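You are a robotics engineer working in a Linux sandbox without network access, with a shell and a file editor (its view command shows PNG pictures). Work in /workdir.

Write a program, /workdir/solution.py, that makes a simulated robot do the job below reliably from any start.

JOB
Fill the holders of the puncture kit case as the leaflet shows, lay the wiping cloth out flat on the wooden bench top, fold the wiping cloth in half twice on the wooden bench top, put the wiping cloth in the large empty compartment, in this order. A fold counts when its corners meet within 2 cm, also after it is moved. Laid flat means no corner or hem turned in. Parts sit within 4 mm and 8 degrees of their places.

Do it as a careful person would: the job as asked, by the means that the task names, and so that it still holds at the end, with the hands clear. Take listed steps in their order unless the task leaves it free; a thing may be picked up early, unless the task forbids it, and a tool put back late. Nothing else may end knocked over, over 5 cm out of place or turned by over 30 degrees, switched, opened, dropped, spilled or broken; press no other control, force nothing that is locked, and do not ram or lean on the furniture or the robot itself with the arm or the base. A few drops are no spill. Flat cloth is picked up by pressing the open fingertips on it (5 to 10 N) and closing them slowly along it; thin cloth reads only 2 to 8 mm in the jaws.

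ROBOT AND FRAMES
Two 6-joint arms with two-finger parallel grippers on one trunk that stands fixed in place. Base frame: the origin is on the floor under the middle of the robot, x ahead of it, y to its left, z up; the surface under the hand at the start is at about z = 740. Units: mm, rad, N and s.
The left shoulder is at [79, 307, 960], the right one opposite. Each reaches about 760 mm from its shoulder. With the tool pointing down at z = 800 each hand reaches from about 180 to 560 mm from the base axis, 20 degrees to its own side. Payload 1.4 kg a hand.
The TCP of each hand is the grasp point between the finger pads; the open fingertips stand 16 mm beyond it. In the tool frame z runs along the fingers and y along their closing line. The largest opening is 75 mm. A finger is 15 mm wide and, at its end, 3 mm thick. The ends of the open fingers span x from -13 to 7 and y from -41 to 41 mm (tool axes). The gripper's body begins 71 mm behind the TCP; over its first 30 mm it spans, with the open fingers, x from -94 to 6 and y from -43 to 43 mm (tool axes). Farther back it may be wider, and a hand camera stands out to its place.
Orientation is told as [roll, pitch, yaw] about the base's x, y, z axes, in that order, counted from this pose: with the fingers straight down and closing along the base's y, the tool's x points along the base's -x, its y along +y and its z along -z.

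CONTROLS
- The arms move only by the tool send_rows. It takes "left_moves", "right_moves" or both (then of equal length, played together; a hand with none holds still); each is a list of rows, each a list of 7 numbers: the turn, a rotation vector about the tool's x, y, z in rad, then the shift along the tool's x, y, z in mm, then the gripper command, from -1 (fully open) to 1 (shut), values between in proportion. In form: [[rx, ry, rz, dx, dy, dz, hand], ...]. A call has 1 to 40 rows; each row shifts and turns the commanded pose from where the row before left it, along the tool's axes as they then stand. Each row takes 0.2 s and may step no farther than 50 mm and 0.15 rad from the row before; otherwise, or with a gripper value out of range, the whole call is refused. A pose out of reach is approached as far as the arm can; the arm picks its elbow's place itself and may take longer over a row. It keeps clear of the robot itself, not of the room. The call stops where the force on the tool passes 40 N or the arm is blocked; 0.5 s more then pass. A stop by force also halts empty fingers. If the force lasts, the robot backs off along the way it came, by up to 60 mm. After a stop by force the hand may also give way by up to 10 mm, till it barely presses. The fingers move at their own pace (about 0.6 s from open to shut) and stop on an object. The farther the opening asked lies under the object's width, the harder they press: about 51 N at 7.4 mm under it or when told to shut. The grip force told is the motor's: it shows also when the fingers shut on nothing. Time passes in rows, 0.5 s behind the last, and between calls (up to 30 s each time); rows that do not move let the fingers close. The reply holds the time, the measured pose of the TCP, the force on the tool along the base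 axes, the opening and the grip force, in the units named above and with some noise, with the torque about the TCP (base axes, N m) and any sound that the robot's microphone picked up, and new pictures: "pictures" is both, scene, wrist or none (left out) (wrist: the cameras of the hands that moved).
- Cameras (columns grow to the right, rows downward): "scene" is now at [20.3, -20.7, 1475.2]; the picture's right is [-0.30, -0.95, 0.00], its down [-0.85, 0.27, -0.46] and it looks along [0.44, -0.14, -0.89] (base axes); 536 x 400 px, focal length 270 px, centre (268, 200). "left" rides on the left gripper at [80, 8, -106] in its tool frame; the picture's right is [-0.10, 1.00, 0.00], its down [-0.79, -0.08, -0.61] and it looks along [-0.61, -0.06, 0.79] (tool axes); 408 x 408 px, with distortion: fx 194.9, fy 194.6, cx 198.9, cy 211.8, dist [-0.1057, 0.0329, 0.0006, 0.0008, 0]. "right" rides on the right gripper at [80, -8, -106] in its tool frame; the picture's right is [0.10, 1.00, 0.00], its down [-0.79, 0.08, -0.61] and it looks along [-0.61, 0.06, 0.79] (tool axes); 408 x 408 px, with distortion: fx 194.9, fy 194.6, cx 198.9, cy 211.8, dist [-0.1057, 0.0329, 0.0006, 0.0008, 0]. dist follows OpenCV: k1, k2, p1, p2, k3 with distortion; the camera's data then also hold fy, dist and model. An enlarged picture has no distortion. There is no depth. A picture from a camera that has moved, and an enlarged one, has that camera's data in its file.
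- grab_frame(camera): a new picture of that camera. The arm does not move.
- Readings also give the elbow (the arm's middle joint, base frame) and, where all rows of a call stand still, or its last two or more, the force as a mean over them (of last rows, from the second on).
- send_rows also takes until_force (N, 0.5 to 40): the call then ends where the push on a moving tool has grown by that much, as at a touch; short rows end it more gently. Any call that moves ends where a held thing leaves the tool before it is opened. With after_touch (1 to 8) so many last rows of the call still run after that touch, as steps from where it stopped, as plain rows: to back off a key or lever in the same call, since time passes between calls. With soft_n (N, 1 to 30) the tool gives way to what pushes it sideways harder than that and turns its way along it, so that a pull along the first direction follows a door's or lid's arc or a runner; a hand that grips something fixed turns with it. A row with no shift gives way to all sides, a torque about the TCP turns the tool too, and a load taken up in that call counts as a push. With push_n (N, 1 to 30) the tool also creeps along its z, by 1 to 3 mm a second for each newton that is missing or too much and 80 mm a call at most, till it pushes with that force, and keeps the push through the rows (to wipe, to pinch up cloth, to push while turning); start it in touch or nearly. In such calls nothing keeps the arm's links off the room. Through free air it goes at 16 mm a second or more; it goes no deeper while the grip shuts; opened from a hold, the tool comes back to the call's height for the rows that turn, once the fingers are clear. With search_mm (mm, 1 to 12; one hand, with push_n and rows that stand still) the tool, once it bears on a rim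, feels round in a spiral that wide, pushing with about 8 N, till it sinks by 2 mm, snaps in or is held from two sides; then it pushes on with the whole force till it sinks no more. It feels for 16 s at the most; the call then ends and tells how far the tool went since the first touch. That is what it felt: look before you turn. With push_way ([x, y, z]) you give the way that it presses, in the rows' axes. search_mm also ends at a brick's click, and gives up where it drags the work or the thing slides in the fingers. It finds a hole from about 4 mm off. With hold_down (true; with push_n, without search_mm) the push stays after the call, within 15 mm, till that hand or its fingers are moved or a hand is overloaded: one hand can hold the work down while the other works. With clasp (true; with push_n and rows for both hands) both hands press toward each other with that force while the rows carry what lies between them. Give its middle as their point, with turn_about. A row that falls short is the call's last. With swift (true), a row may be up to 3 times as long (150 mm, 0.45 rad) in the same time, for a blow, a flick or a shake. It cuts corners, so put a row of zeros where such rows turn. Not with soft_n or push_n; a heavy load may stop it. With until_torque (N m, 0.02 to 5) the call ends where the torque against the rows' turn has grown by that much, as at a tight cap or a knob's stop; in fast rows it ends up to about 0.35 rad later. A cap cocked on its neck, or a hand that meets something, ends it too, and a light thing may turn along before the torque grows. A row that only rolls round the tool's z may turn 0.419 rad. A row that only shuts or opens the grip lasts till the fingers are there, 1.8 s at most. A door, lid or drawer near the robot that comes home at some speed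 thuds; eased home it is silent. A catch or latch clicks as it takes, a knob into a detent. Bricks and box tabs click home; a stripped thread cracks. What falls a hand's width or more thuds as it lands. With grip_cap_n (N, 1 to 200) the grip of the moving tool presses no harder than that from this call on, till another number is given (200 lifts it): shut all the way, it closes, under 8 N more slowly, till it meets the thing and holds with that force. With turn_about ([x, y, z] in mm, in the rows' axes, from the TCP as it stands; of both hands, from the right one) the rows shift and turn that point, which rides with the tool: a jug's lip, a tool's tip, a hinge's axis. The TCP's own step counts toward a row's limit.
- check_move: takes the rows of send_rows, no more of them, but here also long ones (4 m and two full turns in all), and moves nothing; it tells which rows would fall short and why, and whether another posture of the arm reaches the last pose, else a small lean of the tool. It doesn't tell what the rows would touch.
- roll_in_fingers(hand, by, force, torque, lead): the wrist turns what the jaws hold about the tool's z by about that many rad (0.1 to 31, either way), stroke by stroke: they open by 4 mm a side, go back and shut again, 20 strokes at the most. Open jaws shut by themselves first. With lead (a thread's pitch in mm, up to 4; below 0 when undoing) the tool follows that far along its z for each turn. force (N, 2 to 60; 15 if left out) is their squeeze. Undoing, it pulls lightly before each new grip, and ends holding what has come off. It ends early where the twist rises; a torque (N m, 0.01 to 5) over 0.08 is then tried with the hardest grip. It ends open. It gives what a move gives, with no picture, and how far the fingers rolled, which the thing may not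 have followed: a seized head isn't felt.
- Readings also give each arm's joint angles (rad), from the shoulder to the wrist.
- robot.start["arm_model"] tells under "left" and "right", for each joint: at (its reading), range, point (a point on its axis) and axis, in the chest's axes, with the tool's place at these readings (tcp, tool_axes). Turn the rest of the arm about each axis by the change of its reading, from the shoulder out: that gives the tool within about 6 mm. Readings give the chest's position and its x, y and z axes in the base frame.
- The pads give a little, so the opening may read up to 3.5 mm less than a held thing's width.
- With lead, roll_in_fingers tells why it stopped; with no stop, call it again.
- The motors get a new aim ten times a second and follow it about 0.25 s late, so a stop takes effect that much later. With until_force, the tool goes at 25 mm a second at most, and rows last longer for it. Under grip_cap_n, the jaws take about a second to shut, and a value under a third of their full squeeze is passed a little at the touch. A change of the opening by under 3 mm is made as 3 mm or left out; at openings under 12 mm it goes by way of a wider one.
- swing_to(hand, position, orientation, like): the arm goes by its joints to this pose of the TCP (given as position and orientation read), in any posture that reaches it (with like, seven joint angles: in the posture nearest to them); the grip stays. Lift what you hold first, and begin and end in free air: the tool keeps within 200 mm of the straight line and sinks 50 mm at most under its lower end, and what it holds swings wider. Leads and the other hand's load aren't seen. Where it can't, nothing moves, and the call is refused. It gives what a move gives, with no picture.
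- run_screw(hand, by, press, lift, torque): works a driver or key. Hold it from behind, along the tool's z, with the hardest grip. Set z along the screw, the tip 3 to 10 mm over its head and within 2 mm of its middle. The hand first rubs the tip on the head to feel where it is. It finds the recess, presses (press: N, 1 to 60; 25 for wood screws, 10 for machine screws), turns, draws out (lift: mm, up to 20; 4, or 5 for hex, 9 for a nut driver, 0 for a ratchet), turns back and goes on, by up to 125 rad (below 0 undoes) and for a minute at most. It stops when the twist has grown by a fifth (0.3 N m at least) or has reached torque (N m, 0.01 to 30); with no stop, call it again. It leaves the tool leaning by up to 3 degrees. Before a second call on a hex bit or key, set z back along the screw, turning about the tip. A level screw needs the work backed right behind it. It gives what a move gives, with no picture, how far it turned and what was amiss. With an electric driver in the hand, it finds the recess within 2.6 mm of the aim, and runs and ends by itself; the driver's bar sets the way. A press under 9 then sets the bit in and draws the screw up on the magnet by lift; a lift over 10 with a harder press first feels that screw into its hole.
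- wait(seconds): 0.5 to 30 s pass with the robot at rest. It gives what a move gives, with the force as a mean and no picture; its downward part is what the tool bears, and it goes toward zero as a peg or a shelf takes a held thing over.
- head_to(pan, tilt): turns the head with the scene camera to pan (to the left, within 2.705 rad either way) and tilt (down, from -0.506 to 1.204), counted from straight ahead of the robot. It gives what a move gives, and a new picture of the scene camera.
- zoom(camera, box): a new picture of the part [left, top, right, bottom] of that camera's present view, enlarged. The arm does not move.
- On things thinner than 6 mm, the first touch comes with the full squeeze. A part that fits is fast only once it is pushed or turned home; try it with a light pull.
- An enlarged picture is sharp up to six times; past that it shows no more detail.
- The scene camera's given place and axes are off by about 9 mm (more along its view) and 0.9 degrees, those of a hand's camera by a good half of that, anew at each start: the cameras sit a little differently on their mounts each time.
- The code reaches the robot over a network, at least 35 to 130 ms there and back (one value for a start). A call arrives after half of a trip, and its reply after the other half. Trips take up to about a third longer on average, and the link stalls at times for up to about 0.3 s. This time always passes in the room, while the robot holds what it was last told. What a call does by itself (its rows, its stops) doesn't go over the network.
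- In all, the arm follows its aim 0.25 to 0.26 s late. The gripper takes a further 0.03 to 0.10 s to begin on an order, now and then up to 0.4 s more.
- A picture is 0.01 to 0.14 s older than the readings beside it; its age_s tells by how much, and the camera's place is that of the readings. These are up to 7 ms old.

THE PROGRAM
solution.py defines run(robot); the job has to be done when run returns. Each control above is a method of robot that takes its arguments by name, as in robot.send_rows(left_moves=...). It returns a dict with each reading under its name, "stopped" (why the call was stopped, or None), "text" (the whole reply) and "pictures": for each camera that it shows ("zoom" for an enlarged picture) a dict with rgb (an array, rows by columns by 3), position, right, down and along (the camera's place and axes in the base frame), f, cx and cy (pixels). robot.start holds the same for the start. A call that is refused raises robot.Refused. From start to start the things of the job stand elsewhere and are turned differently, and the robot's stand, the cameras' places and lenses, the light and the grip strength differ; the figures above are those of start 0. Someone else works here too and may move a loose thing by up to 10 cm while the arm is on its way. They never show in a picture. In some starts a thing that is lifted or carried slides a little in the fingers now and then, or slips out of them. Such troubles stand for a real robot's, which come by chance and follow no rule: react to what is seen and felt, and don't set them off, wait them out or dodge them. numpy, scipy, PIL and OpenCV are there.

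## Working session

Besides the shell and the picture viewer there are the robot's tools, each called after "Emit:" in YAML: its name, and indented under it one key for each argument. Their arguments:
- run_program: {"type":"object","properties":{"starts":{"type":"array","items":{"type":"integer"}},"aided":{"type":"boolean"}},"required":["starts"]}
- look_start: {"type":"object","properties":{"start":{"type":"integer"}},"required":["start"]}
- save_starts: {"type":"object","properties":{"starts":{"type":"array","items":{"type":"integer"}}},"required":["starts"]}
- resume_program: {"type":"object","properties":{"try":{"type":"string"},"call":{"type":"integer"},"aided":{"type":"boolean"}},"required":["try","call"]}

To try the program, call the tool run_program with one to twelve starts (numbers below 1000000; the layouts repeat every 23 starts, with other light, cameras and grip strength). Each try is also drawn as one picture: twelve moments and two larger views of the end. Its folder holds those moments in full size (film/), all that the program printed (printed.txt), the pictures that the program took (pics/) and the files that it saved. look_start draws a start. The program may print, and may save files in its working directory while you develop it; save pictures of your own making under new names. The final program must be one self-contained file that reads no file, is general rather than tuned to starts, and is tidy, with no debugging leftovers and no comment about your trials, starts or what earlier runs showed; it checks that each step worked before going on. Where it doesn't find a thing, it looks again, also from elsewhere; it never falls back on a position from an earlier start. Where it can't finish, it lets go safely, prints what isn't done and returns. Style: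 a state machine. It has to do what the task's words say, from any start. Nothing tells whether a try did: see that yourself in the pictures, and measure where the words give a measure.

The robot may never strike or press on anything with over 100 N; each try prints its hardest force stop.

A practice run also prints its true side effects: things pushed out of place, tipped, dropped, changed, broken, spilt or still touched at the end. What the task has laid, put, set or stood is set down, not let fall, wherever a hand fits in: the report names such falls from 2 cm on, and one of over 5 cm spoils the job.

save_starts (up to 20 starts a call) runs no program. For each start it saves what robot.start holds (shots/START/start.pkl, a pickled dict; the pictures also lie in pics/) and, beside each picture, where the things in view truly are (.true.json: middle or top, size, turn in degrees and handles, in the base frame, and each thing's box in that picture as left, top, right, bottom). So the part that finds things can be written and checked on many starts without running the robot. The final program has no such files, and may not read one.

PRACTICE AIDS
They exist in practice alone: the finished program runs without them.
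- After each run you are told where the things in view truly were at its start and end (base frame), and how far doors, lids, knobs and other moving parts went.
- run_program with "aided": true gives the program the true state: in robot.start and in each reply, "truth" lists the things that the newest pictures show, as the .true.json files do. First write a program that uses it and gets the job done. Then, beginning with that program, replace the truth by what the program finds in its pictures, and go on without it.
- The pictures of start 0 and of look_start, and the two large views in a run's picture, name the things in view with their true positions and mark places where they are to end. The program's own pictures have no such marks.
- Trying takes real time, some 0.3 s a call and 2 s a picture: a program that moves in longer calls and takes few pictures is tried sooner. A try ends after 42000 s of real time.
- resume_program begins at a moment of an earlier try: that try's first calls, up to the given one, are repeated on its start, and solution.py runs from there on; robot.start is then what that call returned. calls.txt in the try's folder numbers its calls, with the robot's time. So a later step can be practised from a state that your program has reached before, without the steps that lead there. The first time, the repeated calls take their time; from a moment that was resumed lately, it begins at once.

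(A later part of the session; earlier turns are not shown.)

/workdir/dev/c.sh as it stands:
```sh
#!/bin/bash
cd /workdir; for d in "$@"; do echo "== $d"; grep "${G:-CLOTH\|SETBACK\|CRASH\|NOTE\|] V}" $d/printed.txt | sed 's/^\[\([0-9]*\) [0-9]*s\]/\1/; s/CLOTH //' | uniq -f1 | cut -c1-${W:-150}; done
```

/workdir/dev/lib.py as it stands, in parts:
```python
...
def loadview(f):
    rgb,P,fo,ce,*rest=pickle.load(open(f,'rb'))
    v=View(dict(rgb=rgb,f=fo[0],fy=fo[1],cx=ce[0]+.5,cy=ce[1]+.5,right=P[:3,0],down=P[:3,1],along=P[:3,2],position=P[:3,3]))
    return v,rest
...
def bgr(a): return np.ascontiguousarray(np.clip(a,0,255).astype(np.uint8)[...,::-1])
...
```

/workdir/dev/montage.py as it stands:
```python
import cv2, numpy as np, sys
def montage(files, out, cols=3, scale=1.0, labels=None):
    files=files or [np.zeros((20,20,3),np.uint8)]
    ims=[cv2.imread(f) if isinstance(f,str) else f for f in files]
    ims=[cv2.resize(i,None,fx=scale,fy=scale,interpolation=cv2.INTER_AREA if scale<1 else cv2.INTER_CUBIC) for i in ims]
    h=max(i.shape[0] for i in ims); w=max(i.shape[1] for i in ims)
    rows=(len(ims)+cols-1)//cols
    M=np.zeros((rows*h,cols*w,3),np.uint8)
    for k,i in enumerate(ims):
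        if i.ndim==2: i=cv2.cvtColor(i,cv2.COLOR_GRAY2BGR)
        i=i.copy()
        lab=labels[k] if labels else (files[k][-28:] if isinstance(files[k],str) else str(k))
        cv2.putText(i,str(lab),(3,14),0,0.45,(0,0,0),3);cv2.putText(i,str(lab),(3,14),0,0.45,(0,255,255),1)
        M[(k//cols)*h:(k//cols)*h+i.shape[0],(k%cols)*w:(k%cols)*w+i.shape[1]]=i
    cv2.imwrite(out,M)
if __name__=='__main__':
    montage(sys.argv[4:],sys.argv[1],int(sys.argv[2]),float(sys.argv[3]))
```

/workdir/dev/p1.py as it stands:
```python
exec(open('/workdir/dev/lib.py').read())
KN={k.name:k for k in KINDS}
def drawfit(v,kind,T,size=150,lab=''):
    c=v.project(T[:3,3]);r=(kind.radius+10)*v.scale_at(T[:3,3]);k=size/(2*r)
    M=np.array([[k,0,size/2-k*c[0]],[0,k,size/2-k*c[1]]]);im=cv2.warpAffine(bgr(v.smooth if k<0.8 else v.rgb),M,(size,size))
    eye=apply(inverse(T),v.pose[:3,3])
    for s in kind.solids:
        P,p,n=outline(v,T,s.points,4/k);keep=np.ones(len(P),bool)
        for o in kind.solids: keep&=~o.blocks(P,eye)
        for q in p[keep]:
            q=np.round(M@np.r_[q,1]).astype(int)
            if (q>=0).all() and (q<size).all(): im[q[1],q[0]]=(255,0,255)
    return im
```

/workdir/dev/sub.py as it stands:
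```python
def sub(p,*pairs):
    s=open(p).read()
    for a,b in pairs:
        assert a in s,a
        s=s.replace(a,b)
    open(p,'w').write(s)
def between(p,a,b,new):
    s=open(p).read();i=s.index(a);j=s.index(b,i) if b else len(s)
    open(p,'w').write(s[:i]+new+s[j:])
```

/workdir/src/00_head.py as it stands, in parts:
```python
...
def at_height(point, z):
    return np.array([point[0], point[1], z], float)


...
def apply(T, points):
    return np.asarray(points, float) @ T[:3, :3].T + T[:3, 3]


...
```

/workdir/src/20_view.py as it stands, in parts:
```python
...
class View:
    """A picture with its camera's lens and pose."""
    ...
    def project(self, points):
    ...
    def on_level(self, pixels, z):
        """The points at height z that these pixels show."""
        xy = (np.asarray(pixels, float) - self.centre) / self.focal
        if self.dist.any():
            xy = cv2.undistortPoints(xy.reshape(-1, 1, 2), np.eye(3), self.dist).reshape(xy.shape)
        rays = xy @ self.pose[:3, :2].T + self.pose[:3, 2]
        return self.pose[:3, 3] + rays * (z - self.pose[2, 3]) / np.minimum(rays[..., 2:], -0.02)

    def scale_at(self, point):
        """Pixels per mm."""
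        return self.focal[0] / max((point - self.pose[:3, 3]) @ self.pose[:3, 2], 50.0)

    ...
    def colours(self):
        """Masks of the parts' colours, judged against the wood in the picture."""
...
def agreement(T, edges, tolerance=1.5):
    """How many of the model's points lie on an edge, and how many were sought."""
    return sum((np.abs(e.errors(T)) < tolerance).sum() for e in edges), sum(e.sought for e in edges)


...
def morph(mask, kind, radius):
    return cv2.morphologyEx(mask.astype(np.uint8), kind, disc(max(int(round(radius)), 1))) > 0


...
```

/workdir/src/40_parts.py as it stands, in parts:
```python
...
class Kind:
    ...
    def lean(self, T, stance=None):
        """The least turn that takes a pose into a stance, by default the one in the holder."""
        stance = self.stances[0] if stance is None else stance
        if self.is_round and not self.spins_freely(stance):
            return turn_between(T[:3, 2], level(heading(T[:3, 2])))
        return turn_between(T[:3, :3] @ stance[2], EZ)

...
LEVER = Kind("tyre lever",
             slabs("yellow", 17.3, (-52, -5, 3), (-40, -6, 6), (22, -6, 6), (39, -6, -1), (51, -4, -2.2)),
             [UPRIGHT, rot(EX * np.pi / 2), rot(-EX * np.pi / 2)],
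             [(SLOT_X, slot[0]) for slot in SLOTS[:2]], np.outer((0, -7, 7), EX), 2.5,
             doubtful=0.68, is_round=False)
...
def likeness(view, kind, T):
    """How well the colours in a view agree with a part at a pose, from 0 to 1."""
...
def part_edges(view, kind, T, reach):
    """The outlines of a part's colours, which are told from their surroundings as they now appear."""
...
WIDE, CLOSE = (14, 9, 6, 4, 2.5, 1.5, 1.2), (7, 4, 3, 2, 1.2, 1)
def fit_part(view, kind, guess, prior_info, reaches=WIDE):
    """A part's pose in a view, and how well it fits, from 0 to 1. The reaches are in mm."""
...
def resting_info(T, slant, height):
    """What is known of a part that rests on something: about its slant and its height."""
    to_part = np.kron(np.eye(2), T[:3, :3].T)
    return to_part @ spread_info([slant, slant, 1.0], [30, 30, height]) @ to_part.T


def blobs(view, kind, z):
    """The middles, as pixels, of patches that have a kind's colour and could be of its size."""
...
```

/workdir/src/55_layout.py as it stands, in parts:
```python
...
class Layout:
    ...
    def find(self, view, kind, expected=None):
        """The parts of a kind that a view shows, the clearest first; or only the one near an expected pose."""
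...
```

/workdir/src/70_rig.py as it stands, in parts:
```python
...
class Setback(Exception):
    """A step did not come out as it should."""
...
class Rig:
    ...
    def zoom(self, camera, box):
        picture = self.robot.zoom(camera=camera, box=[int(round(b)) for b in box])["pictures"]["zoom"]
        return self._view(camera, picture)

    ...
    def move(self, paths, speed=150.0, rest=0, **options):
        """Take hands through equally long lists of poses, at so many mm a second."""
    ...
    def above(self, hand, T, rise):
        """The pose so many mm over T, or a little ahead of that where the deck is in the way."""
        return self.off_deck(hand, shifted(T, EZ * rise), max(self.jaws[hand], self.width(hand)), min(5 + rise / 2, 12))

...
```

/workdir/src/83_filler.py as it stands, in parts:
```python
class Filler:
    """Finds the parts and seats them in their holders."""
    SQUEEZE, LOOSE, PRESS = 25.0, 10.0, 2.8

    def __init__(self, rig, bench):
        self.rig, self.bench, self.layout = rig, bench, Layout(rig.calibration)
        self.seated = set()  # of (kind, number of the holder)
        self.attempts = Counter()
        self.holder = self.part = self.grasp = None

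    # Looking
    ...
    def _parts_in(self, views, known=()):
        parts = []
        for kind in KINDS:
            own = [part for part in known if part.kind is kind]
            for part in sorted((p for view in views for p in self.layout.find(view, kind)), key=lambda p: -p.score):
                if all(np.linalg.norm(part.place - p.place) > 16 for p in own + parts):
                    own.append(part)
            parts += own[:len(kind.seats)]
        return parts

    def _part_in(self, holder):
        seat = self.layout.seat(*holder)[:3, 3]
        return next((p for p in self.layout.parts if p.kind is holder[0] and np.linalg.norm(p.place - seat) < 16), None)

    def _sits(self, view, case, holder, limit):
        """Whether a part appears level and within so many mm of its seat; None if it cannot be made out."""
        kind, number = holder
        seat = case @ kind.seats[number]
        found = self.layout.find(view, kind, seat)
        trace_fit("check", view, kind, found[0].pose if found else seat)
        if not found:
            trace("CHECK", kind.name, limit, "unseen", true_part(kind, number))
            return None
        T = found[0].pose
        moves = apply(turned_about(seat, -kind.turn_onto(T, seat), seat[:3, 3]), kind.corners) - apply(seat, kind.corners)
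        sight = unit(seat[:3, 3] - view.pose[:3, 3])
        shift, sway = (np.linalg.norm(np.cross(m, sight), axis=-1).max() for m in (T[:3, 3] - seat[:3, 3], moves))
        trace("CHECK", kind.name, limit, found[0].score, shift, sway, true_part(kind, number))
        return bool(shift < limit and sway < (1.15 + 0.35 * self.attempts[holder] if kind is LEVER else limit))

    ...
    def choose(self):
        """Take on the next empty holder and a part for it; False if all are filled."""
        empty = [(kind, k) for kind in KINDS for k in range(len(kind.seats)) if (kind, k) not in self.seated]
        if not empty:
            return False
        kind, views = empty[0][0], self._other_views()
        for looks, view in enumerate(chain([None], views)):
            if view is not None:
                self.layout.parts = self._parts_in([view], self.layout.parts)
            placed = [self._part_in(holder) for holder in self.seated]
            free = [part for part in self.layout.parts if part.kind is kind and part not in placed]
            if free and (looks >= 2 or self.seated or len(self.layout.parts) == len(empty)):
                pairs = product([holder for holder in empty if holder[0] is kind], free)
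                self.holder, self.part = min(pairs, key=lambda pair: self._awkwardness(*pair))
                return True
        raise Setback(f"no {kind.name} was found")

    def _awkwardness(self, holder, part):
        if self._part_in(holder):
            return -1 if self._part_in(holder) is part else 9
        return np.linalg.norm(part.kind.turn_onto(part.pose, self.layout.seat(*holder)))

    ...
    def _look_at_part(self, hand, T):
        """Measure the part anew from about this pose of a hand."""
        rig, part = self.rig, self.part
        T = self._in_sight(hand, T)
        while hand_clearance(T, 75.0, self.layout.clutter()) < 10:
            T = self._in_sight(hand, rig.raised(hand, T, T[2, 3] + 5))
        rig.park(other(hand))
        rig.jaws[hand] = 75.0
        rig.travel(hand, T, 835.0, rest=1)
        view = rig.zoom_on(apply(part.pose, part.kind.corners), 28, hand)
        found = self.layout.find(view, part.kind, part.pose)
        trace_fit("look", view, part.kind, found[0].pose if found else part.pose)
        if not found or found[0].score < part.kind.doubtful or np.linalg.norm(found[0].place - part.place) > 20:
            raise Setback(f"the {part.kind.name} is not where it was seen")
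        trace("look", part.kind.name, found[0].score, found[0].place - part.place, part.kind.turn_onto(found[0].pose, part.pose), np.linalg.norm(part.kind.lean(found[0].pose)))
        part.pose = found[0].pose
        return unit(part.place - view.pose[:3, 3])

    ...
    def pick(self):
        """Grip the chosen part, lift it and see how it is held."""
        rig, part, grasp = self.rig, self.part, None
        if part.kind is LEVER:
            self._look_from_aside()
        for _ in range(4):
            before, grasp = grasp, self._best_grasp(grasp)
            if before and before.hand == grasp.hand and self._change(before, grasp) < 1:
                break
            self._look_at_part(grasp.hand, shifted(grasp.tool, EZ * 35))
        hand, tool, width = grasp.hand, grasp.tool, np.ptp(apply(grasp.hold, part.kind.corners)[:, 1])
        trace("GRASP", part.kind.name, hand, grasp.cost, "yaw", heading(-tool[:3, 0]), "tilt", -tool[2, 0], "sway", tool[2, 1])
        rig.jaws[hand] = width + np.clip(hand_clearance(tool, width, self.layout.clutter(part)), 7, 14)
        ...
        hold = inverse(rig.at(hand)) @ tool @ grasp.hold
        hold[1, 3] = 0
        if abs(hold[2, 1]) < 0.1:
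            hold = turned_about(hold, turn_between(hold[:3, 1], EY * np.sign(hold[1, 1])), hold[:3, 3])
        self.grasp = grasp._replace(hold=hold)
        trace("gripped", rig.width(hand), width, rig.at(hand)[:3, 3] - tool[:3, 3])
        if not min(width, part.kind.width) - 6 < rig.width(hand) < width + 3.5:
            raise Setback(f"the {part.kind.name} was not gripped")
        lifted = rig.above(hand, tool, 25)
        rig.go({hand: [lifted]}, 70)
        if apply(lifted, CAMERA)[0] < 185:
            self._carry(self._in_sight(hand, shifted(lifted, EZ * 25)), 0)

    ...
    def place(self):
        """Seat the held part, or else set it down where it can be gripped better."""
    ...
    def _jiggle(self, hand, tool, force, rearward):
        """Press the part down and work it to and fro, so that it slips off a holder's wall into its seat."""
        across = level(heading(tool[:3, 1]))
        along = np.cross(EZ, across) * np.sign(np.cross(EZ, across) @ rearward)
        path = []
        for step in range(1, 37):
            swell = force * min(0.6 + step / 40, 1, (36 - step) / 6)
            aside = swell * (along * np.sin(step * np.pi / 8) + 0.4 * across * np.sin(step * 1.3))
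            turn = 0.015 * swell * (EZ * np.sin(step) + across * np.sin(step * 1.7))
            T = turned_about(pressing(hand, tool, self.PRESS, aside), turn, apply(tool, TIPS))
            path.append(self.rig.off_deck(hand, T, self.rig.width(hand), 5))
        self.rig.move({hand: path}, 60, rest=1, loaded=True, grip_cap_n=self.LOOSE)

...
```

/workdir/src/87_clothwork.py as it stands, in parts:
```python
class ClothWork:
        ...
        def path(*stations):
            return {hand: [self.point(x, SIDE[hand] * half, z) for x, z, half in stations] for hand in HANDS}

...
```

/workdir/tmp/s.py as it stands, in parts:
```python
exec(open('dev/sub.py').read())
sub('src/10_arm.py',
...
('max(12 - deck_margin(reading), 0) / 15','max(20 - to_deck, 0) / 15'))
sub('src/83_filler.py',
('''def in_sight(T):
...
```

View /workdir/tmp/m.png

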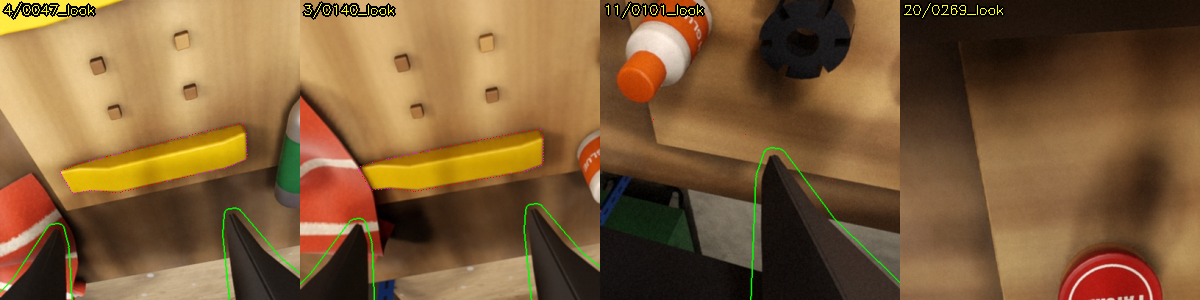

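```bash
cd /workdir && sed -n 105,232p src/40_parts.py; grep "^\[165 " runs/036_start21/printed.txt | cut -c1-250;  grep "^\[9[0-9] .*survey\|^\[379 .*survey" runs/036_start{11,21}/printed.txt | cut -c1-300
```

```text
def showing(view, kind, T):
    """The corners of what shows of each solid.

    The key's sides mirror the case, and a lever's are often lost in their own shade.
    """
    whole = {solid: solid.points for solid in kind.solids if solid.colour}
    if kind not in (LEVER, KEY):
        return whole
    tops = {solid: solid.top(T) for solid in kind.solids}
    if kind is KEY:
        around = view.project(T[:3, 3] + circle(25, 0))
        return tops if (sample(view.blueness, around) > 0.08).mean() > 0.3 else whole
    body, top = (view.cover([apply(T, p) for p in shape.values()]) & (view.clear > 0) for shape in (whole, tops))
    if not top.any() or not (body & ~top).any():
        return whole
    return whole if np.median(view.light[body & ~top]) > 0.35 * np.median(view.light[top]) else tops


def patches(view, shapes, T, border=9.0):
    """Where each colour of a part appears, and the background around it."""
    eye = apply(inverse(T), view.pose[:3, 3])
    masks, taken = {}, view.clear == 0
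    for solid in sorted(shapes, key=lambda s: abs(s.middle[2] - eye[2])):
        own = view.cover([apply(T, shapes[solid])])
        masks[solid.colour] = masks.get(solid.colour, False) | own & ~taken
        taken = taken | own
    return masks, view.cover([apply(T, p) for p in shapes.values()], int(border * view.scale_at(T[:3, 3]))) & ~taken


def likeness(view, kind, T):
    """How well the colours in a view agree with a part at a pose, from 0 to 1."""
    masks, around = patches(view, showing(view, kind, T), T)
    around &= ~view.cover([apply(T, solid.points) for solid in kind.solids])
    near = np.any([around, *masks.values()], 0)
    overlaps = [(own & view.colours[c]).sum() / ((own | near & view.colours[c]).sum() + 30) 
                for c, own in masks.items()]
    return np.mean(overlaps) * min(2.5 * (view.colours["ground"][around].sum() + 1) / (around.sum() + 1), 1)


def part_edges(view, kind, T, reach):
    """The outlines of a part's colours, which are told from their surroundings as they now appear."""
    shapes = showing(view, kind, T)
    masks, around = patches(view, shapes, T)
    near = np.any([around, *masks.values()], 0)
    eye, offsets = apply(inverse(T), view.pose[:3, 3]), np.arange(-reach - 1, reach + 1.2, 0.5)
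    belongs, edges = {}, []
    for colour, own in masks.items():
        inside, outside = (ndimage.gaussian_filter(
            np.bincount(view.shades[m], minlength=4096).reshape(16, 16, 16) / (m.sum() + 1), 0.5).ravel()
            for m in (own, near & ~own))
        odds = (inside / (inside + outside + 1e-5)).astype(np.float32)
        belongs[colour] = 0.7 * odds[view.shades] + np.float32(0.3) * view.colours[colour]
        if kind is KEY:  # bridge the slots in its rim
            belongs[colour] = cv2.morphologyEx(belongs[colour], cv2.MORPH_CLOSE, disc(int(2.8 * view.scale_at(T[:3, 3]))))
    for solid in shapes:
        points, pixels, normals = outline(view, T, shapes[solid])
        keep = view.shows(pixels) & (sample(masks[solid.colour].astype(np.uint8), pixels + 2 * normals) == 0)
        for neighbour in kind.solids:
            keep &= ~neighbour.blocks(points, eye)
        keep &= (kind is not TIN) | (points[:, 2] > 7)  # its lid fades into its mirroring side
        points, pixels, normals = points[keep], pixels[keep], normals[keep]
        fall = sum(-np.sign(d) * profiles(belongs[solid.colour], pixels, normals, offsets + d) for d in (-4, -2, 2, 4))
        before, after = (profiles(view.smooth, pixels, normals, offsets + d) for d in (-1, 1))
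        sharpness = np.linalg.norm(after - before, axis=-1) ** 0.3 * (1 - 0.004 * np.abs(offsets))
        found, height = peaks(np.clip(fall, 0, 1.2) * sharpness, offsets)
        edges.append(Edges(view, points, normals, pixels + normals * found[:, None], np.clip(height / 2 - 0.4, 0, 1)))
    return edges


def lid_ring(view, T, reach):
    """The white line that is printed round the tin's lid."""
    points, pixels, normals = outline(view, T, circle(18.0, 11, 64))
    points, pixels, normals = (a[view.shows(pixels)] for a in (points, pixels, normals))
    offsets, gap = np.arange(-reach - 1, reach + 1.2, 0.5), 1.2 * view.scale_at(T[:3, 3]) + 1
    inner, line, outer = (profiles(view.smooth[..., 1], pixels, normals, offsets + d) for d in (-gap, 0, gap))
    found, height = peaks(line - (inner + outer) / 2 - np.abs(inner - outer) / 4, offsets)
    return [Edges(view, points, normals, pixels + normals * found[:, None], np.clip(height / 10 - 0.5, 0, 1))]


WIDE, CLOSE = (14, 9, 6, 4, 2.5, 1.5, 1.2), (7, 4, 3, 2, 1.2, 1)


def fit_part(view, kind, guess, prior_info, reaches=WIDE):
    """A part's pose in a view, and how well it fits, from 0 to 1. The reaches are in mm."""
    T, scale = guess, view.scale_at(guess[:3, 3])
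    for reach in reaches:
        by_ring, reach = kind is TIN and reach < 7, max(reach * scale, 2.0)
        edges = lid_ring(view, T, reach) if by_ring else part_edges(view, kind, T, reach)
        T, _ = solve_pose(T, edges, guess, 12 * prior_info / max(reach / 3, 1) ** 2, reach / 3, not by_ring)
    good, sought = agreement(T, edges, max(0.45 * scale, 1.0))
    return T, np.sqrt(good / max(sought, 20) * likeness(view, kind, T))


def resting_info(T, slant, height):
    """What is known of a part that rests on something: about its slant and its height."""
    to_part = np.kron(np.eye(2), T[:3, :3].T)
    return to_part @ spread_info([slant, slant, 1.0], [30, 30, height]) @ to_part.T


def blobs(view, kind, z):
    """The middles, as pixels, of patches that have a kind's colour and could be of its size."""
    scale = view.scale_at(view.on_level(view.centre, z))
    mask = morph(view.colours[kind.colour] & (view.clear > 0), cv2.MORPH_CLOSE, kind.width * scale / 9)
    mask = morph(ndimage.binary_fill_holes(mask), cv2.MORPH_OPEN, kind.width * scale / 7)
    found = []
    for ring in cv2.findContours(mask.astype(np.uint8), cv2.RETR_EXTERNAL, cv2.CHAIN_APPROX_SIMPLE)[0]:
        middle, sides, _ = cv2.minAreaRect(view.on_level(ring[:, 0], z)[:, :2].astype(np.float32))
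        whole = (ring > 0).all() and (ring < view.size - 1).all()
        if whole and 0.3 * kind.width < min(sides) and 0.42 * kind.radius < max(sides) < 3.2 * kind.radius:
            found.append(view.project(at_height(middle, z)))
    return found


def guesses(view, kind, pixel, ground):
    """The few resting poses that best explain a patch of a kind's colour."""
    poses = []
    for stance in kind.stances:
        tried = []
        for middle in [s.middle for s in kind.solids if s.colour == kind.colour] if kind.is_round else kind.grips[:1]:
            for yaw in np.radians([0] if kind.spins_freely(stance) else np.arange(0, 360, 10)):
                T = kind.resting(stance, yaw, EZ * ground)
                anchor = apply(T, middle)
                T = shifted(T, view.on_level(pixel, anchor[2]) - anchor)
                tried.append((likeness(view, kind, T), yaw, T))
        best = max(tried, key=by_first)
        poses += [best] + sorted((t for t in tried if np.cos(t[1] - best[1]) < 0), key=by_first)[-1:]
[165 234s] CHECK tyre lever 4.2 1.04 1.03 0.64 ([1, 1, 0], 0, 0)
[165 234s] CHECK tyre lever 4.2 0.87 1.38 1.7 ([-1, 2, 0], 0, 0)
[165 234s] survey [('ver', 335, -151, 0.97), ('ver', 338, -197, 0.87), ('dge', 338, 0, 0.66), ('dge', 313, 94, 0.64), ('key', 199, 100, 0.69), ('tle', 226, 149, 0.64)] False
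runs/036_start11/printed.txt:[96 134s] survey [('ver', 406, 45, 0.98), ('dge', 388, 151, 0.62), ('dge', 392, 240, 0.61), ('tin', 273, 172, 0.88), ('key', 295, 235, 0.64), ('tle', 296, 288, 0.7)] False
runs/036_start21/printed.txt:[379 557s] survey [('ver', 340, -198, 0.99), ('ver', 336, -151, 0.98), ('dge', 342, -244, 0.74), ('dge', 345, -289, 0.74), ('tin', 244, -167, 0.88), ('key', 366, -238, 0.5), ('tle', 226, 149, 0.66)] False
```

```bash
cd /workdir && ls runs/036_start11/pics | sed -n '45,60p' | tr '\n' ' '; cat > tmp/c3.py <<'E'
exec(open('/workdir/dev/lib.py').read())
v,(c,k,T)=loadview('runs/036_start4/0047_look.pkl');v.clear=c.astype(np.float32)
print(likeness(v,LEVER,T))
a=v.rgb.copy();a[v.colours['yellow']]=(0,0,255)
ims=[cv2.resize(bgr(a),(400,400))]
import os
f=[x for x in sorted(glob.glob('runs/036_start11/pics/*zoom.png')) if int(os.path.basename(x)[:3])>=int(sys.argv[1])][0];print(f)
d=json.load(open(f[:-4]+'.json'));d['rgb']=cv2.imread(f)[...,::-1];v=View(d)
a=v.rgb.copy();a[v.colours['yellow']]=(0,0,255)
ims+=[cv2.resize(bgr(x),(400,400)) for x in (v.rgb,a)]
cv2.imwrite('tmp/m.png',np.hstack(ims))
print([v.on_level(p,758) for p in blobs(v,LEVER,758)])
E
python3 tmp/c3.py 96; grep "^  ~\[96 .*fits" runs/036_start11/printed.txt | head -3
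```

```text
041_right.json 041_right.png 043_right.json 043_right.png 046_zoom.json 046_zoom.png 047_scene.json 047_scene.png 048_scene.json 048_scene.png 049_zoom.json 049_zoom.png 050_zoom.json 050_zoom.png 051_zoom.json 051_zoom.png 0.9411402157164869
runs/036_start11/pics/104_zoom.png
[array([399.61,  49.49, 758.  ])]
  ~[96 134s] fits tyre lever [0.23 0.95 0.27]
  ~[96 134s] fits tyre lever [0.35 0.95]
  ~[96 134s] fits tyre lever [0.98]
```

View /workdir/tmp/m.png

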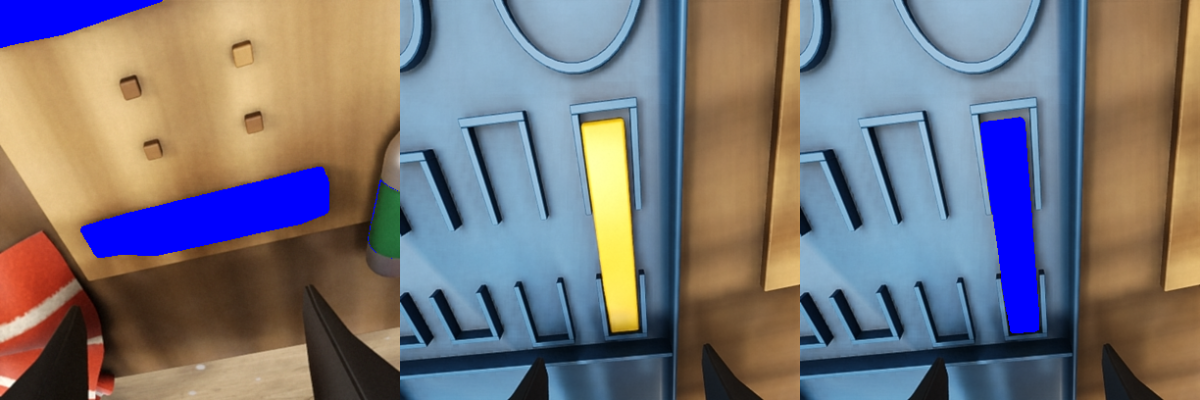

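```bash
cd /workdir && cat > tmp/c3.py <<'E'
exec(open('/workdir/dev/lib.py').read())
v,(c,k,T)=loadview('runs/036_start4/0047_look.pkl');v.clear=c.astype(np.float32)
print(T[:3,3],LEVER.lean(T),v.scale_at(T[:3,3]))
for sl in (0.03,0.1,0.45):
    S,sc=fit_part(v,LEVER,T,resting_info(T,sl,5+10*sl),CLOSE);print(sl,sc,S[:3,3],LEVER.lean(S))
a=bgr(v.rgb)
for e in part_edges(v,LEVER,T,4):
    for p,q in zip(v.project(apply(T,e.points)),e[3]): a[int(round(p[1])),int(round(p[0]))]=(255,0,0);a[int(round(q[1])),int(round(q[0]))]=(0,0,255)
ims=[cv2.resize(a[150:290,60:360],None,fx=2.5,fy=2.5,interpolation=0)]
import os
f=[x for x in sorted(glob.glob('runs/036_start11/pics/*zoom.png')) if int(os.path.basename(x)[:3])>=105][1];print(f)
d=json.load(open(f[:-4]+'.json'));d['rgb']=cv2.imread(f)[...,::-1];v=View(d)
a=v.rgb.copy();a[v.colours['yellow']]=(0,0,255)
ims+=[cv2.resize(bgr(x),(350,350)) for x in (v.rgb,a)]
cv2.imwrite('tmp/m.png',np.hstack(ims))
print([v.on_level(p,758) for p in blobs(v,LEVER,758)])
E
python3 tmp/c3.py
```

```text
[372.57 392.62 753.94] [-0. -0.  0.] 2.437257688232502
0.03 0.6156799659247739 [372.64 392.76 753.8 ] [-0. -0.  0.]
0.1 0.6188734188579358 [372.58 392.87 753.64] [-0.01 -0.    0.  ]
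0.45 0.650237237975987 [372.69 392.29 753.89] [-0.05 -0.01  0.  ]Traceback (most recent call last):
  File "/workdir/tmp/c3.py", line 8, in <module>
    for p,q in zip(v.project(apply(T,e.points)),e[3]): a[int(round(p[1])),int(round(p[0]))]=(255,0,0);a[int(round(q[1])),int(round(q[0]))]=(0,0,255)
                                                ~^^^
TypeError: 'Edges' object is not subscriptable
```

View /workdir/tmp/m.png

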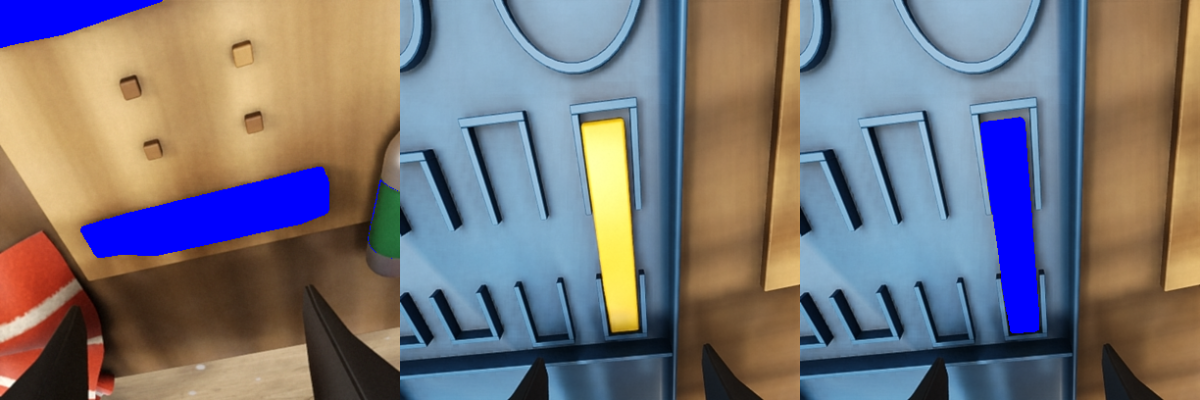

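```bash
cd /workdir && grep -n -A14 "^class Edges" src/20_view.py; sed -i 's/e\[3\]/e.seen/' tmp/c3.py; python3 tmp/c3.py | tail -2
```

```text
138:class Edges:
139-    """Model points with the places across their edges at which a view shows them."""
140-
141-    def __init__(self, view, points, normals, seen, weights):
142-        keep = weights > 0
143-        self.view, self.sought = view, len(points)
144-        self.points, self.normals = points[keep], normals[keep]
145-        self.seen, self.weights = seen[keep], weights[keep]
146-
147-    def errors(self, T):
148-        return ((self.view.project(apply(T, self.points)) - self.seen) * self.normals).sum(1)
149-
150-
151-def solve_pose(T, edges, prior, prior_info, tolerance, swelling=False):
152-    """Robust least squares for a pose; gives it with the information that the edges hold.
runs/036_start11/pics/110_zoom.png
[array([421.58, 296.78, 758.  ]), array([411.68,  49.76, 758.  ])]
```

View /workdir/tmp/m.png

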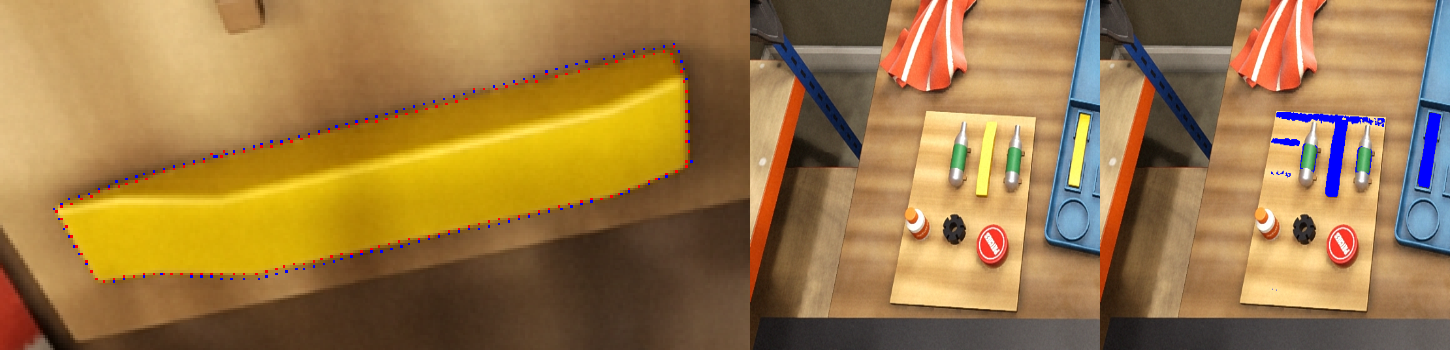

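```bash
cd /workdir && grep -n -A8 "^def agreement" src/20_view.py; cat > tmp/ed.py <<'E'
exec(open('dev/sub.py').read())
sub('src/40_parts.py',
('''    mask = morph(view.colours[kind.colour] & (view.clear > 0), cv2.MORPH_CLOSE, kind.width * scale / 9)
    mask = morph(ndimage.binary_fill_holes(mask), cv2.MORPH_OPEN, kind.width * scale / 7)
    found = []
    for ring in cv2.findContours(mask.astype(np.uint8), cv2.RETR_EXTERNAL, cv2.CHAIN_APPROX_SIMPLE)[0]:
        middle, sides, _ = cv2.minAreaRect(view.on_level(ring[:, 0], z)[:, :2].astype(np.float32))
        whole = (ring > 0).all() and (ring < view.size - 1).all()
        if whole and 0.3 * kind.width < min(sides) and 0.42 * kind.radius < max(sides) < 3.2 * kind.radius:
            found.append(view.project(at_height(middle, z)))
    return found
''','''    coloured, width = view.colours[kind.colour] & (view.clear > 0), kind.width * scale
    found = []
    for closing, opening in ((width / 9, width / 7), (0, width / 3.5)):
        mask = morph(ndimage.binary_fill_holes(morph(coloured, cv2.MORPH_CLOSE, closing)), cv2.MORPH_OPEN, opening)
        for ring in cv2.findContours(mask.astype(np.uint8), cv2.RETR_EXTERNAL, cv2.CHAIN_APPROX_SIMPLE)[0]:
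            middle, sides, _ = cv2.minAreaRect(view.on_level(ring[:, 0], z)[:, :2].astype(np.float32))
            new = all(np.linalg.norm(place[:2] - middle) > 7 for place in found)
            whole = (ring > 0).all() and (ring < view.size - 1).all()
            if new and whole and 0.3 * kind.width < min(sides) and 0.42 * kind.radius < max(sides) < 3.2 * kind.radius:
                found.append(at_height(middle, z))
    return [view.project(place) for place in found]
'''),
('good, sought = agreement(T, edges, max(0.45 * scale, 1.0))','good, sought = agreement(T, edges, max(0.45 * scale, 1.0), 0.4 * scale)'))
sub('src/83_filler.py',
('''        self.attempts = Counter()
''','''        self.attempts = Counter()
        self.doubted = []  # parts that were seen but could not be picked
'''),
('''            for part in sorted((p for view in views for p in self.layout.find(view, kind)), key=lambda p: -p.score):
                if all(np.linalg.norm(part.place - p.place) > 16 for p in own + parts):
                    own.append(part)
            parts += own[:len(kind.seats)]
        return parts
''','''            for part in sorted((p for view in views for p in self.layout.find(view, kind)), key=lambda p: -p.score):
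                if all(np.linalg.norm(apply(p.pose, p.kind.cloud) - part.place, axis=1).min() > 0.35 * kind.width
                       for p in own + parts):
                    own.append(part)
            parts += sorted(own, key=lambda p: self._doubts(p) - p.score)[:len(kind.seats)]
        return parts

    def _doubts(self, part):
        return sum(p.kind is part.kind and np.linalg.norm(p.place - part.place) < 15 for p in self.doubted)
'''),
('''            if free and (looks >= 2 or self.seated or len(self.layout.parts) == len(empty)):
                pairs = product([holder for holder in empty if holder[0] is kind], free)
                self.holder, self.part = min(pairs, key=lambda pair: self._awkwardness(*pair))
                return True
        raise Setback(f"no {kind.name} was found")
''','''            sure = [part for part in free if part.score > kind.doubtful and not self._doubts(part)]
            if sure and (looks >= 2 or self.seated or len(self.layout.parts) == len(empty)) or free and looks >= 4:
                break
        if not free:
            raise Setback(f"no {kind.name} was found")
        pairs = product([holder for holder in empty if holder[0] is kind], sure or free)
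        self.holder, self.part = min(pairs, key=lambda pair: self._awkwardness(*pair) + 4 * self._doubts(pair[1]))
        return True
'''),
('''        if not found or found[0].score < part.kind.doubtful or np.linalg.norm(found[0].place - part.place) > 20:''',
'''        least = part.kind.doubtful - 0.08 * (self._doubts(part) - 1)
        if not found or found[0].score < least or np.linalg.norm(found[0].place - part.place) > 20:'''),
('''        rig, part, grasp = self.rig, self.part, None
''','''        rig, part, grasp = self.rig, self.part, None
        self.doubted.append(copy(part))
'''),
('''        lifted = rig.above(hand, tool, 25)
''','''        self.doubted.pop()
        lifted = rig.above(hand, tool, 25)
'''),
('grip_cap_n=self.LOOSE)','grip_cap_n=squeeze)'),
('''        self.rig.move({hand: path}, 60, rest=1, loaded''','''        squeeze = self.LOOSE if self.part.kind is LEVER else self.SQUEEZE  # a lever has to pivot in the fingers
        self.rig.move({hand: path}, 60, rest=1, loaded'''),
('25.0, 10.0, 2.8','25.0, 12.0, 2.8'))
E
python3 tmp/ed.py; grep -n -A4 "^def morph" src/20_view.py
```

```text
173:def agreement(T, edges, tolerance=1.5):
174-    """How many of the model's points lie on an edge, and how many were sought."""
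175-    return sum((np.abs(e.errors(T)) < tolerance).sum() for e in edges), sum(e.sought for e in edges)
176-
177-
178-def spread_info(turn, shift):
179-    return np.diag(1.0 / np.r_[np.broadcast_to(turn, 3), np.broadcast_to(shift, 3)] ** 2)
180-
181-
194:def morph(mask, kind, radius):
195-    return cv2.morphologyEx(mask.astype(np.uint8), kind, disc(max(int(round(radius)), 1))) > 0
196-
197-
198-def largest(mask):
```

```bash
cd /workdir && cat > tmp/ed.py <<'E'
exec(open('dev/sub.py').read())
sub('src/20_view.py',
('''def agreement(T, edges, tolerance=1.5):
    """How many of the model's points lie on an edge, and how many were sought."""
    return sum((np.abs(e.errors(T)) < tolerance).sum() for e in edges), sum(e.sought for e in edges)
''','''def agreement(T, edges, tolerance, swelling=0.0):
    """How many of the model's points lie on an edge, and how many were sought."""
    errors = np.concatenate([e.errors(T) for e in edges])
    if len(errors):
        errors -= np.clip(np.median(errors), -swelling, swelling)
    return (np.abs(errors) < tolerance).sum(), sum(e.sought for e in edges)
'''))
sub('src/83_filler.py',
('return bool(shift < limit and sway < (1.15 + 0.35 * self.attempts[holder] if kind is LEVER else limit))',
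 'return bool(max(shift, sway * (2.2 if kind is LEVER and self.attempts[holder] < 3 else 1)) < limit)'))
E
python3 tmp/ed.py; grep -n "agreement(" src/*.py; time python3 dev/p2.py 2>&1 | tail -24 | cut -c1-170; python3 tmp/c3.py | tail -5
```

```text
src/20_view.py:173:def agreement(T, edges, tolerance, swelling=0.0):
src/30_case.py:103:    good, sought = agreement(T, edges[:1], 1.0)
src/40_parts.py:196:    good, sought = agreement(T, edges, max(0.45 * scale, 1.0), 0.4 * scale)
25 2s ['lever yaw -179 tilt 5/0', 'FALSE e key 0.52']
26 2s ['FALSE h tin 0.44', 'FALSE e key 0.47']
27 2s ['FALSE e key 0.54']
28 2s ['FALSE e key 0.57', 'FALSE e key 0.49']
29 2s ['MISS ridge 498', 'FALSE ridge 0.60', 'FALSE e key 0.58', 'FALSE e key 0.52']
31 2s ['lever yaw 1 tilt 8/21', 'FALSE e key 0.55', 'FALSE e key 0.48']
32 2s ['MISS ridge 507', 'e key yaw 0 tilt 0/29']
33 2s ['FALSE e key 0.54', 'FALSE e key 0.51']
35 2s ['FALSE e key 0.52', 'FALSE e key 0.47', 'ottle yaw -179 tilt 90/90']
36 2s ['FALSE e key 0.54', 'FALSE e key 0.46']
37 2s ['FALSE e key 0.55', 'FALSE e key 0.47']
38 2s ['lever yaw -179 tilt 7/11', 'FALSE e key 0.52', 'FALSE e key 0.51']
39 2s ['lever yaw 176 tilt 8/46', 'FALSE e key 0.51', 'FALSE e key 0.47', 'FALSE e key 0.44']
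40 2s ['FALSE e key 0.56', 'FALSE e key 0.48']
41 2s ['FALSE e key 0.49', 'FALSE e key 0.48']
42 2s ['FALSE e key 0.49', 'FALSE e key 0.45']
43 2s ['FALSE e key 0.58', 'FALSE e key 0.48']
44 2s ['MISS h tin 172', 'MISS e key 194', 'FALSE e key 0.53', 'FALSE e key 0.50']
45 2s ['FALSE e key 0.51', 'FALSE e key 0.47']
tyre lever [0.54 1.67 7.8  0.73 0.94 0.98]
gas cartridge [0.27 2.12 4.53 0.57 0.64 0.74]
patch tin [0.18 1.56 3.38 0.77 0.91 0.94]
spoke key [0.49 2.24 4.56 0.61 0.69 0.78]
glue bottle [1.23 2.68 7.14 0.61 0.67 0.76]
0.03 0.8965893604545667 [372.64 392.76 753.8 ] [-0. -0.  0.]
0.1 0.897194632083665 [372.58 392.87 753.64] [-0.01 -0.    0.  ]
0.45 0.7801204669677513 [372.69 392.29 753.89] [-0.05 -0.01  0.  ]
runs/036_start11/pics/110_zoom.png
[array([421.58, 296.78, 758.  ]), array([411.68,  49.76, 758.  ]), array([404.08, 206.37, 758.  ]), array([459.4 , 282.29, 758.  ])]
real	0m47.378s
user	0m47.231s
sys	0m0.205s
```

```bash
cd /workdir
ls -d runs/02[4-6]* | tr '\n' ' '; cat dev/tops.py; dev/c.sh runs/026* | head -70
```

```text
runs/024_start0 runs/024_start13 runs/024_start2 runs/024_start7 runs/025_start0 runs/025_start1 runs/025_start11 runs/025_start13 runs/025_start14 runs/025_start3 runs/025_start4 runs/025_start7 runs/026_start7 import sys,glob,cv2,os
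sys.path.insert(0,'/workdir/dev');from montage import montage
# tops.py pattern size cols dirs...
pat,size,cols=sys.argv[1],int(sys.argv[2]),int(sys.argv[3]);fs=[]
if os.path.exists('/workdir/tmp/m.png'): os.remove('/workdir/tmp/m.png')
for d in sys.argv[4:]: fs+=sorted(sum([glob.glob(f'{d}/{p}.jpg') for p in pat.split(',')],[]))
def fit(i): k=size/max(i.shape[:2]);return cv2.resize(i,None,fx=k,fy=k,interpolation=cv2.INTER_AREA if k<1 else cv2.INTER_CUBIC)
montage([fit(cv2.imread(f)) for f in fs],'/workdir/tmp/m.png',cols,1,[f.split('start')[1][:-4] for f in fs])
== runs/026_start7
80 46 u 8.7 0.62 top 34 
127 65 u 3.4 0.88 top 18 
```

```bash
cd /workdir && dev/c.sh runs/025* runs/024_start{0,2} | cut -c1-110; python3 dev/tops.py '*top' 250 7 runs/025_start{0,11,13}
```

```text
== runs/025_start0
3 V {'tries': 4, 'z0': 18, 'z1': 15}
52 25 u 14.9 0.31 top 61 
65 45 u 11.8 0.60 top 39 
90 73 u 0.8 0.97 top 14 506 -130 3|510 -400 1|242 -412 10|234 -149 1
119 37 u 11.3 0.49 top 19 438 -136 3|448 -407 1|453 -409 9|433 -146 19
137 25 u 14.7 0.34 top 29 437 -139 3|473 -323 1|429 -155 23|436 -150 21
150 22 u 15.6 0.32 top 42 526 -522 30|570 -680 8|519 -540 42|532 -538 42
== runs/025_start1
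3 V {'tries': 4, 'z0': 5, 'z1': 6, 'stroke': 45}
60 25 u 14.7 0.32 top 67 
73 47 u 10.7 0.62 top 37 
98 67 u 2.6 0.89 top 19 512 15 3|460 -220 1|236 -245 2|250 28 1
123 67 u 2.6 0.89 top 17 508 0 3|454 -248 1|235 -249 2|245 20 1
== runs/025_start11
3 V {'tries': 4, 'z0': 18, 'z1': 15}
52 23 u 15.4 0.28 top 55 
66 42 u 11.0 0.54 top 44 
84 SETBACK the right hand cannot take the cloth there
92 71 u 1.3 0.96 top 18 495 71 2|487 -188 1|241 -205 1|228 63 2
109 SETBACK the right hand cannot take the cloth there
117 72 u 2.4 0.97 top 22 488 79 2|471 -180 1|238 -193 1|226 71 4
125 NOTE send_rows {'right hand out of reach, approached as far as the arm can': 'row 3 (row 3: joint 6 at its
125 SETBACK a move was stopped: right hand out of reach, approached as far as the arm can: row 3 (row 3: joint
== runs/025_start13
3 V {'tries': 4, 'z0': 5, 'z1': 6, 'stroke': 45}
52 26 u 14.6 0.32 top 54 
65 62 u 5.1 0.82 top 32 
90 73 u 1.6 0.97 top 15 502 19 2|512 -247 1|256 -270 3|235 0 3
116 73 u 1.4 0.97 top 15 495 21 2|510 -248 1|252 -267 2|232 1 5
== runs/025_start14
3 V {'tries': 4, 'z0': 5, 'z1': 6, 'stroke': 45}
52 21 u 16.0 0.27 top 52 
65 46 u 8.6 0.60 top 38 
95 73 u 2.0 0.97 top 17 504 51 2|511 -215 1|251 -237 1|239 24 17
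121 74 u 2.0 0.98 top 17 591 37 9|576 -227 1|326 -240 1|326 30 17
== runs/025_start3
3 V {'tries': 4, 'z0': 18, 'z1': 15}
52 23 u 15.3 0.31 top 52 
65 45 u 8.9 0.59 top 44 
78 SETBACK the right hand cannot take the cloth there
89 17 u 17.0 0.24 top 45 
109 33 u 12.5 0.44 top 34 
== runs/025_start4
3 V {'tries': 4, 'z0': 5, 'z1': 6, 'stroke': 45}
52 24 u 14.9 0.32 top 49 
56 NOTE send_rows stopped in row 5 (left hand): the force on the tool passed its limit at 45 N (the readings a
57 NOTE send_rows {'stops so far': '1, the hardest at 45 N'}
65 NOTE send_rows stopped in row 2 (left hand): the held thing left the tool; the commanded pose is now the me
65 SETBACK a move was stopped: stopped in row 2 (left hand): the held thing left the tool; the commanded pose 
66 NOTE send_rows {'stops so far': '1, the hardest at 45 N'}
69 63 u 5.2 0.82 top 30 
70 NOTE send_rows {'stops so far': '1, the hardest at 45 N'}
80 NOTE send_rows {'right hand out of reach, approached as far as the arm can': 'row 11 (row 11: joint 6 at it
80 SETBACK a move was stopped: right hand out of reach, approached as far as the arm can: row 11 (row 11: join
81 NOTE send_rows {'stops so far': '1, the hardest at 45 N'}
91 33 u 12.4 0.44 top 52 
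92 NOTE send_rows {'stops so far': '1, the hardest at 45 N'}
105 27 u 14.2 0.35 top 41 
106 NOTE send_rows {'stops so far': '1, the hardest at 45 N'}
== runs/025_start7
3 V {'tries': 4, 'z0': 18, 'z1': 15}
52 24 u 14.9 0.33 top 42 
75 46 u 8.7 0.62 top 34 
100 65 u 3.2 0.86 top 18 
126 64 u 3.3 0.86 top 22 
== runs/024_start0
3 V {'pics': 1}
CRASH Setback('the case is out of reach') [('run', 1437), ('main', 1454), ('slide_case', 1064), ('_wall_grip',
== runs/024_start2
3 V {'pics': 1}
52 21 u 15.89 [109, 205, 48, 219] ([[584, 324, 4], [632, 273, 1], [500, 245, 1], [468, 388, -1]], 0.27, 57)
66 41 u 11.25 [257, 223, 240, 73] ([[521, 11, 1], [530, -38, 30], [430, -262, 1], [281, -91, 1]], 0.54, 39)
93 53 u 6.53 [231, 253, 268, 160] ([[395, 80, 1], [510, 38, 20], [549, -210, 10], [308, -136, 1]], 0.68, 29)
120 54 u 7.36 [274, 229, 271, 143] ([[420, 94, 3], [514, 32, 4], [494, -235, 3], [319, -163, 1]], 0.7, 30)
147 74 u 1.06 [265, 259, 271, 263] ([[244, 45, 1], [509, 41, 1], [500, -231, 3], [239, -225, 1]], 0.98, 11)
150 74 u 1.07 [265, 260, 271, 263] ([[244, 45, 1], [509, 41, 1], [500, -231, 3], [239, -225, 1]], 0.98, 11)
178 38 u 11.08 [275, 130, 268, 134] ([[438, 40, 23], [448, 42, 1], [434, -228, 4], [422, -224, 21]], 0.51, 23)
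195 21 u 15.83 [118, 146, 120, 177] ([[440, 45, 11], [443, 44, 1], [475, 27, 21], [470, 37, 1]], 0.29, 23)
209 18 u 16.84 [122, 147, 148, 137] ([[559, -395, 16], [562, -395, 5], [590, -434, 5], [584, -408, 5]], 0.29, 
```

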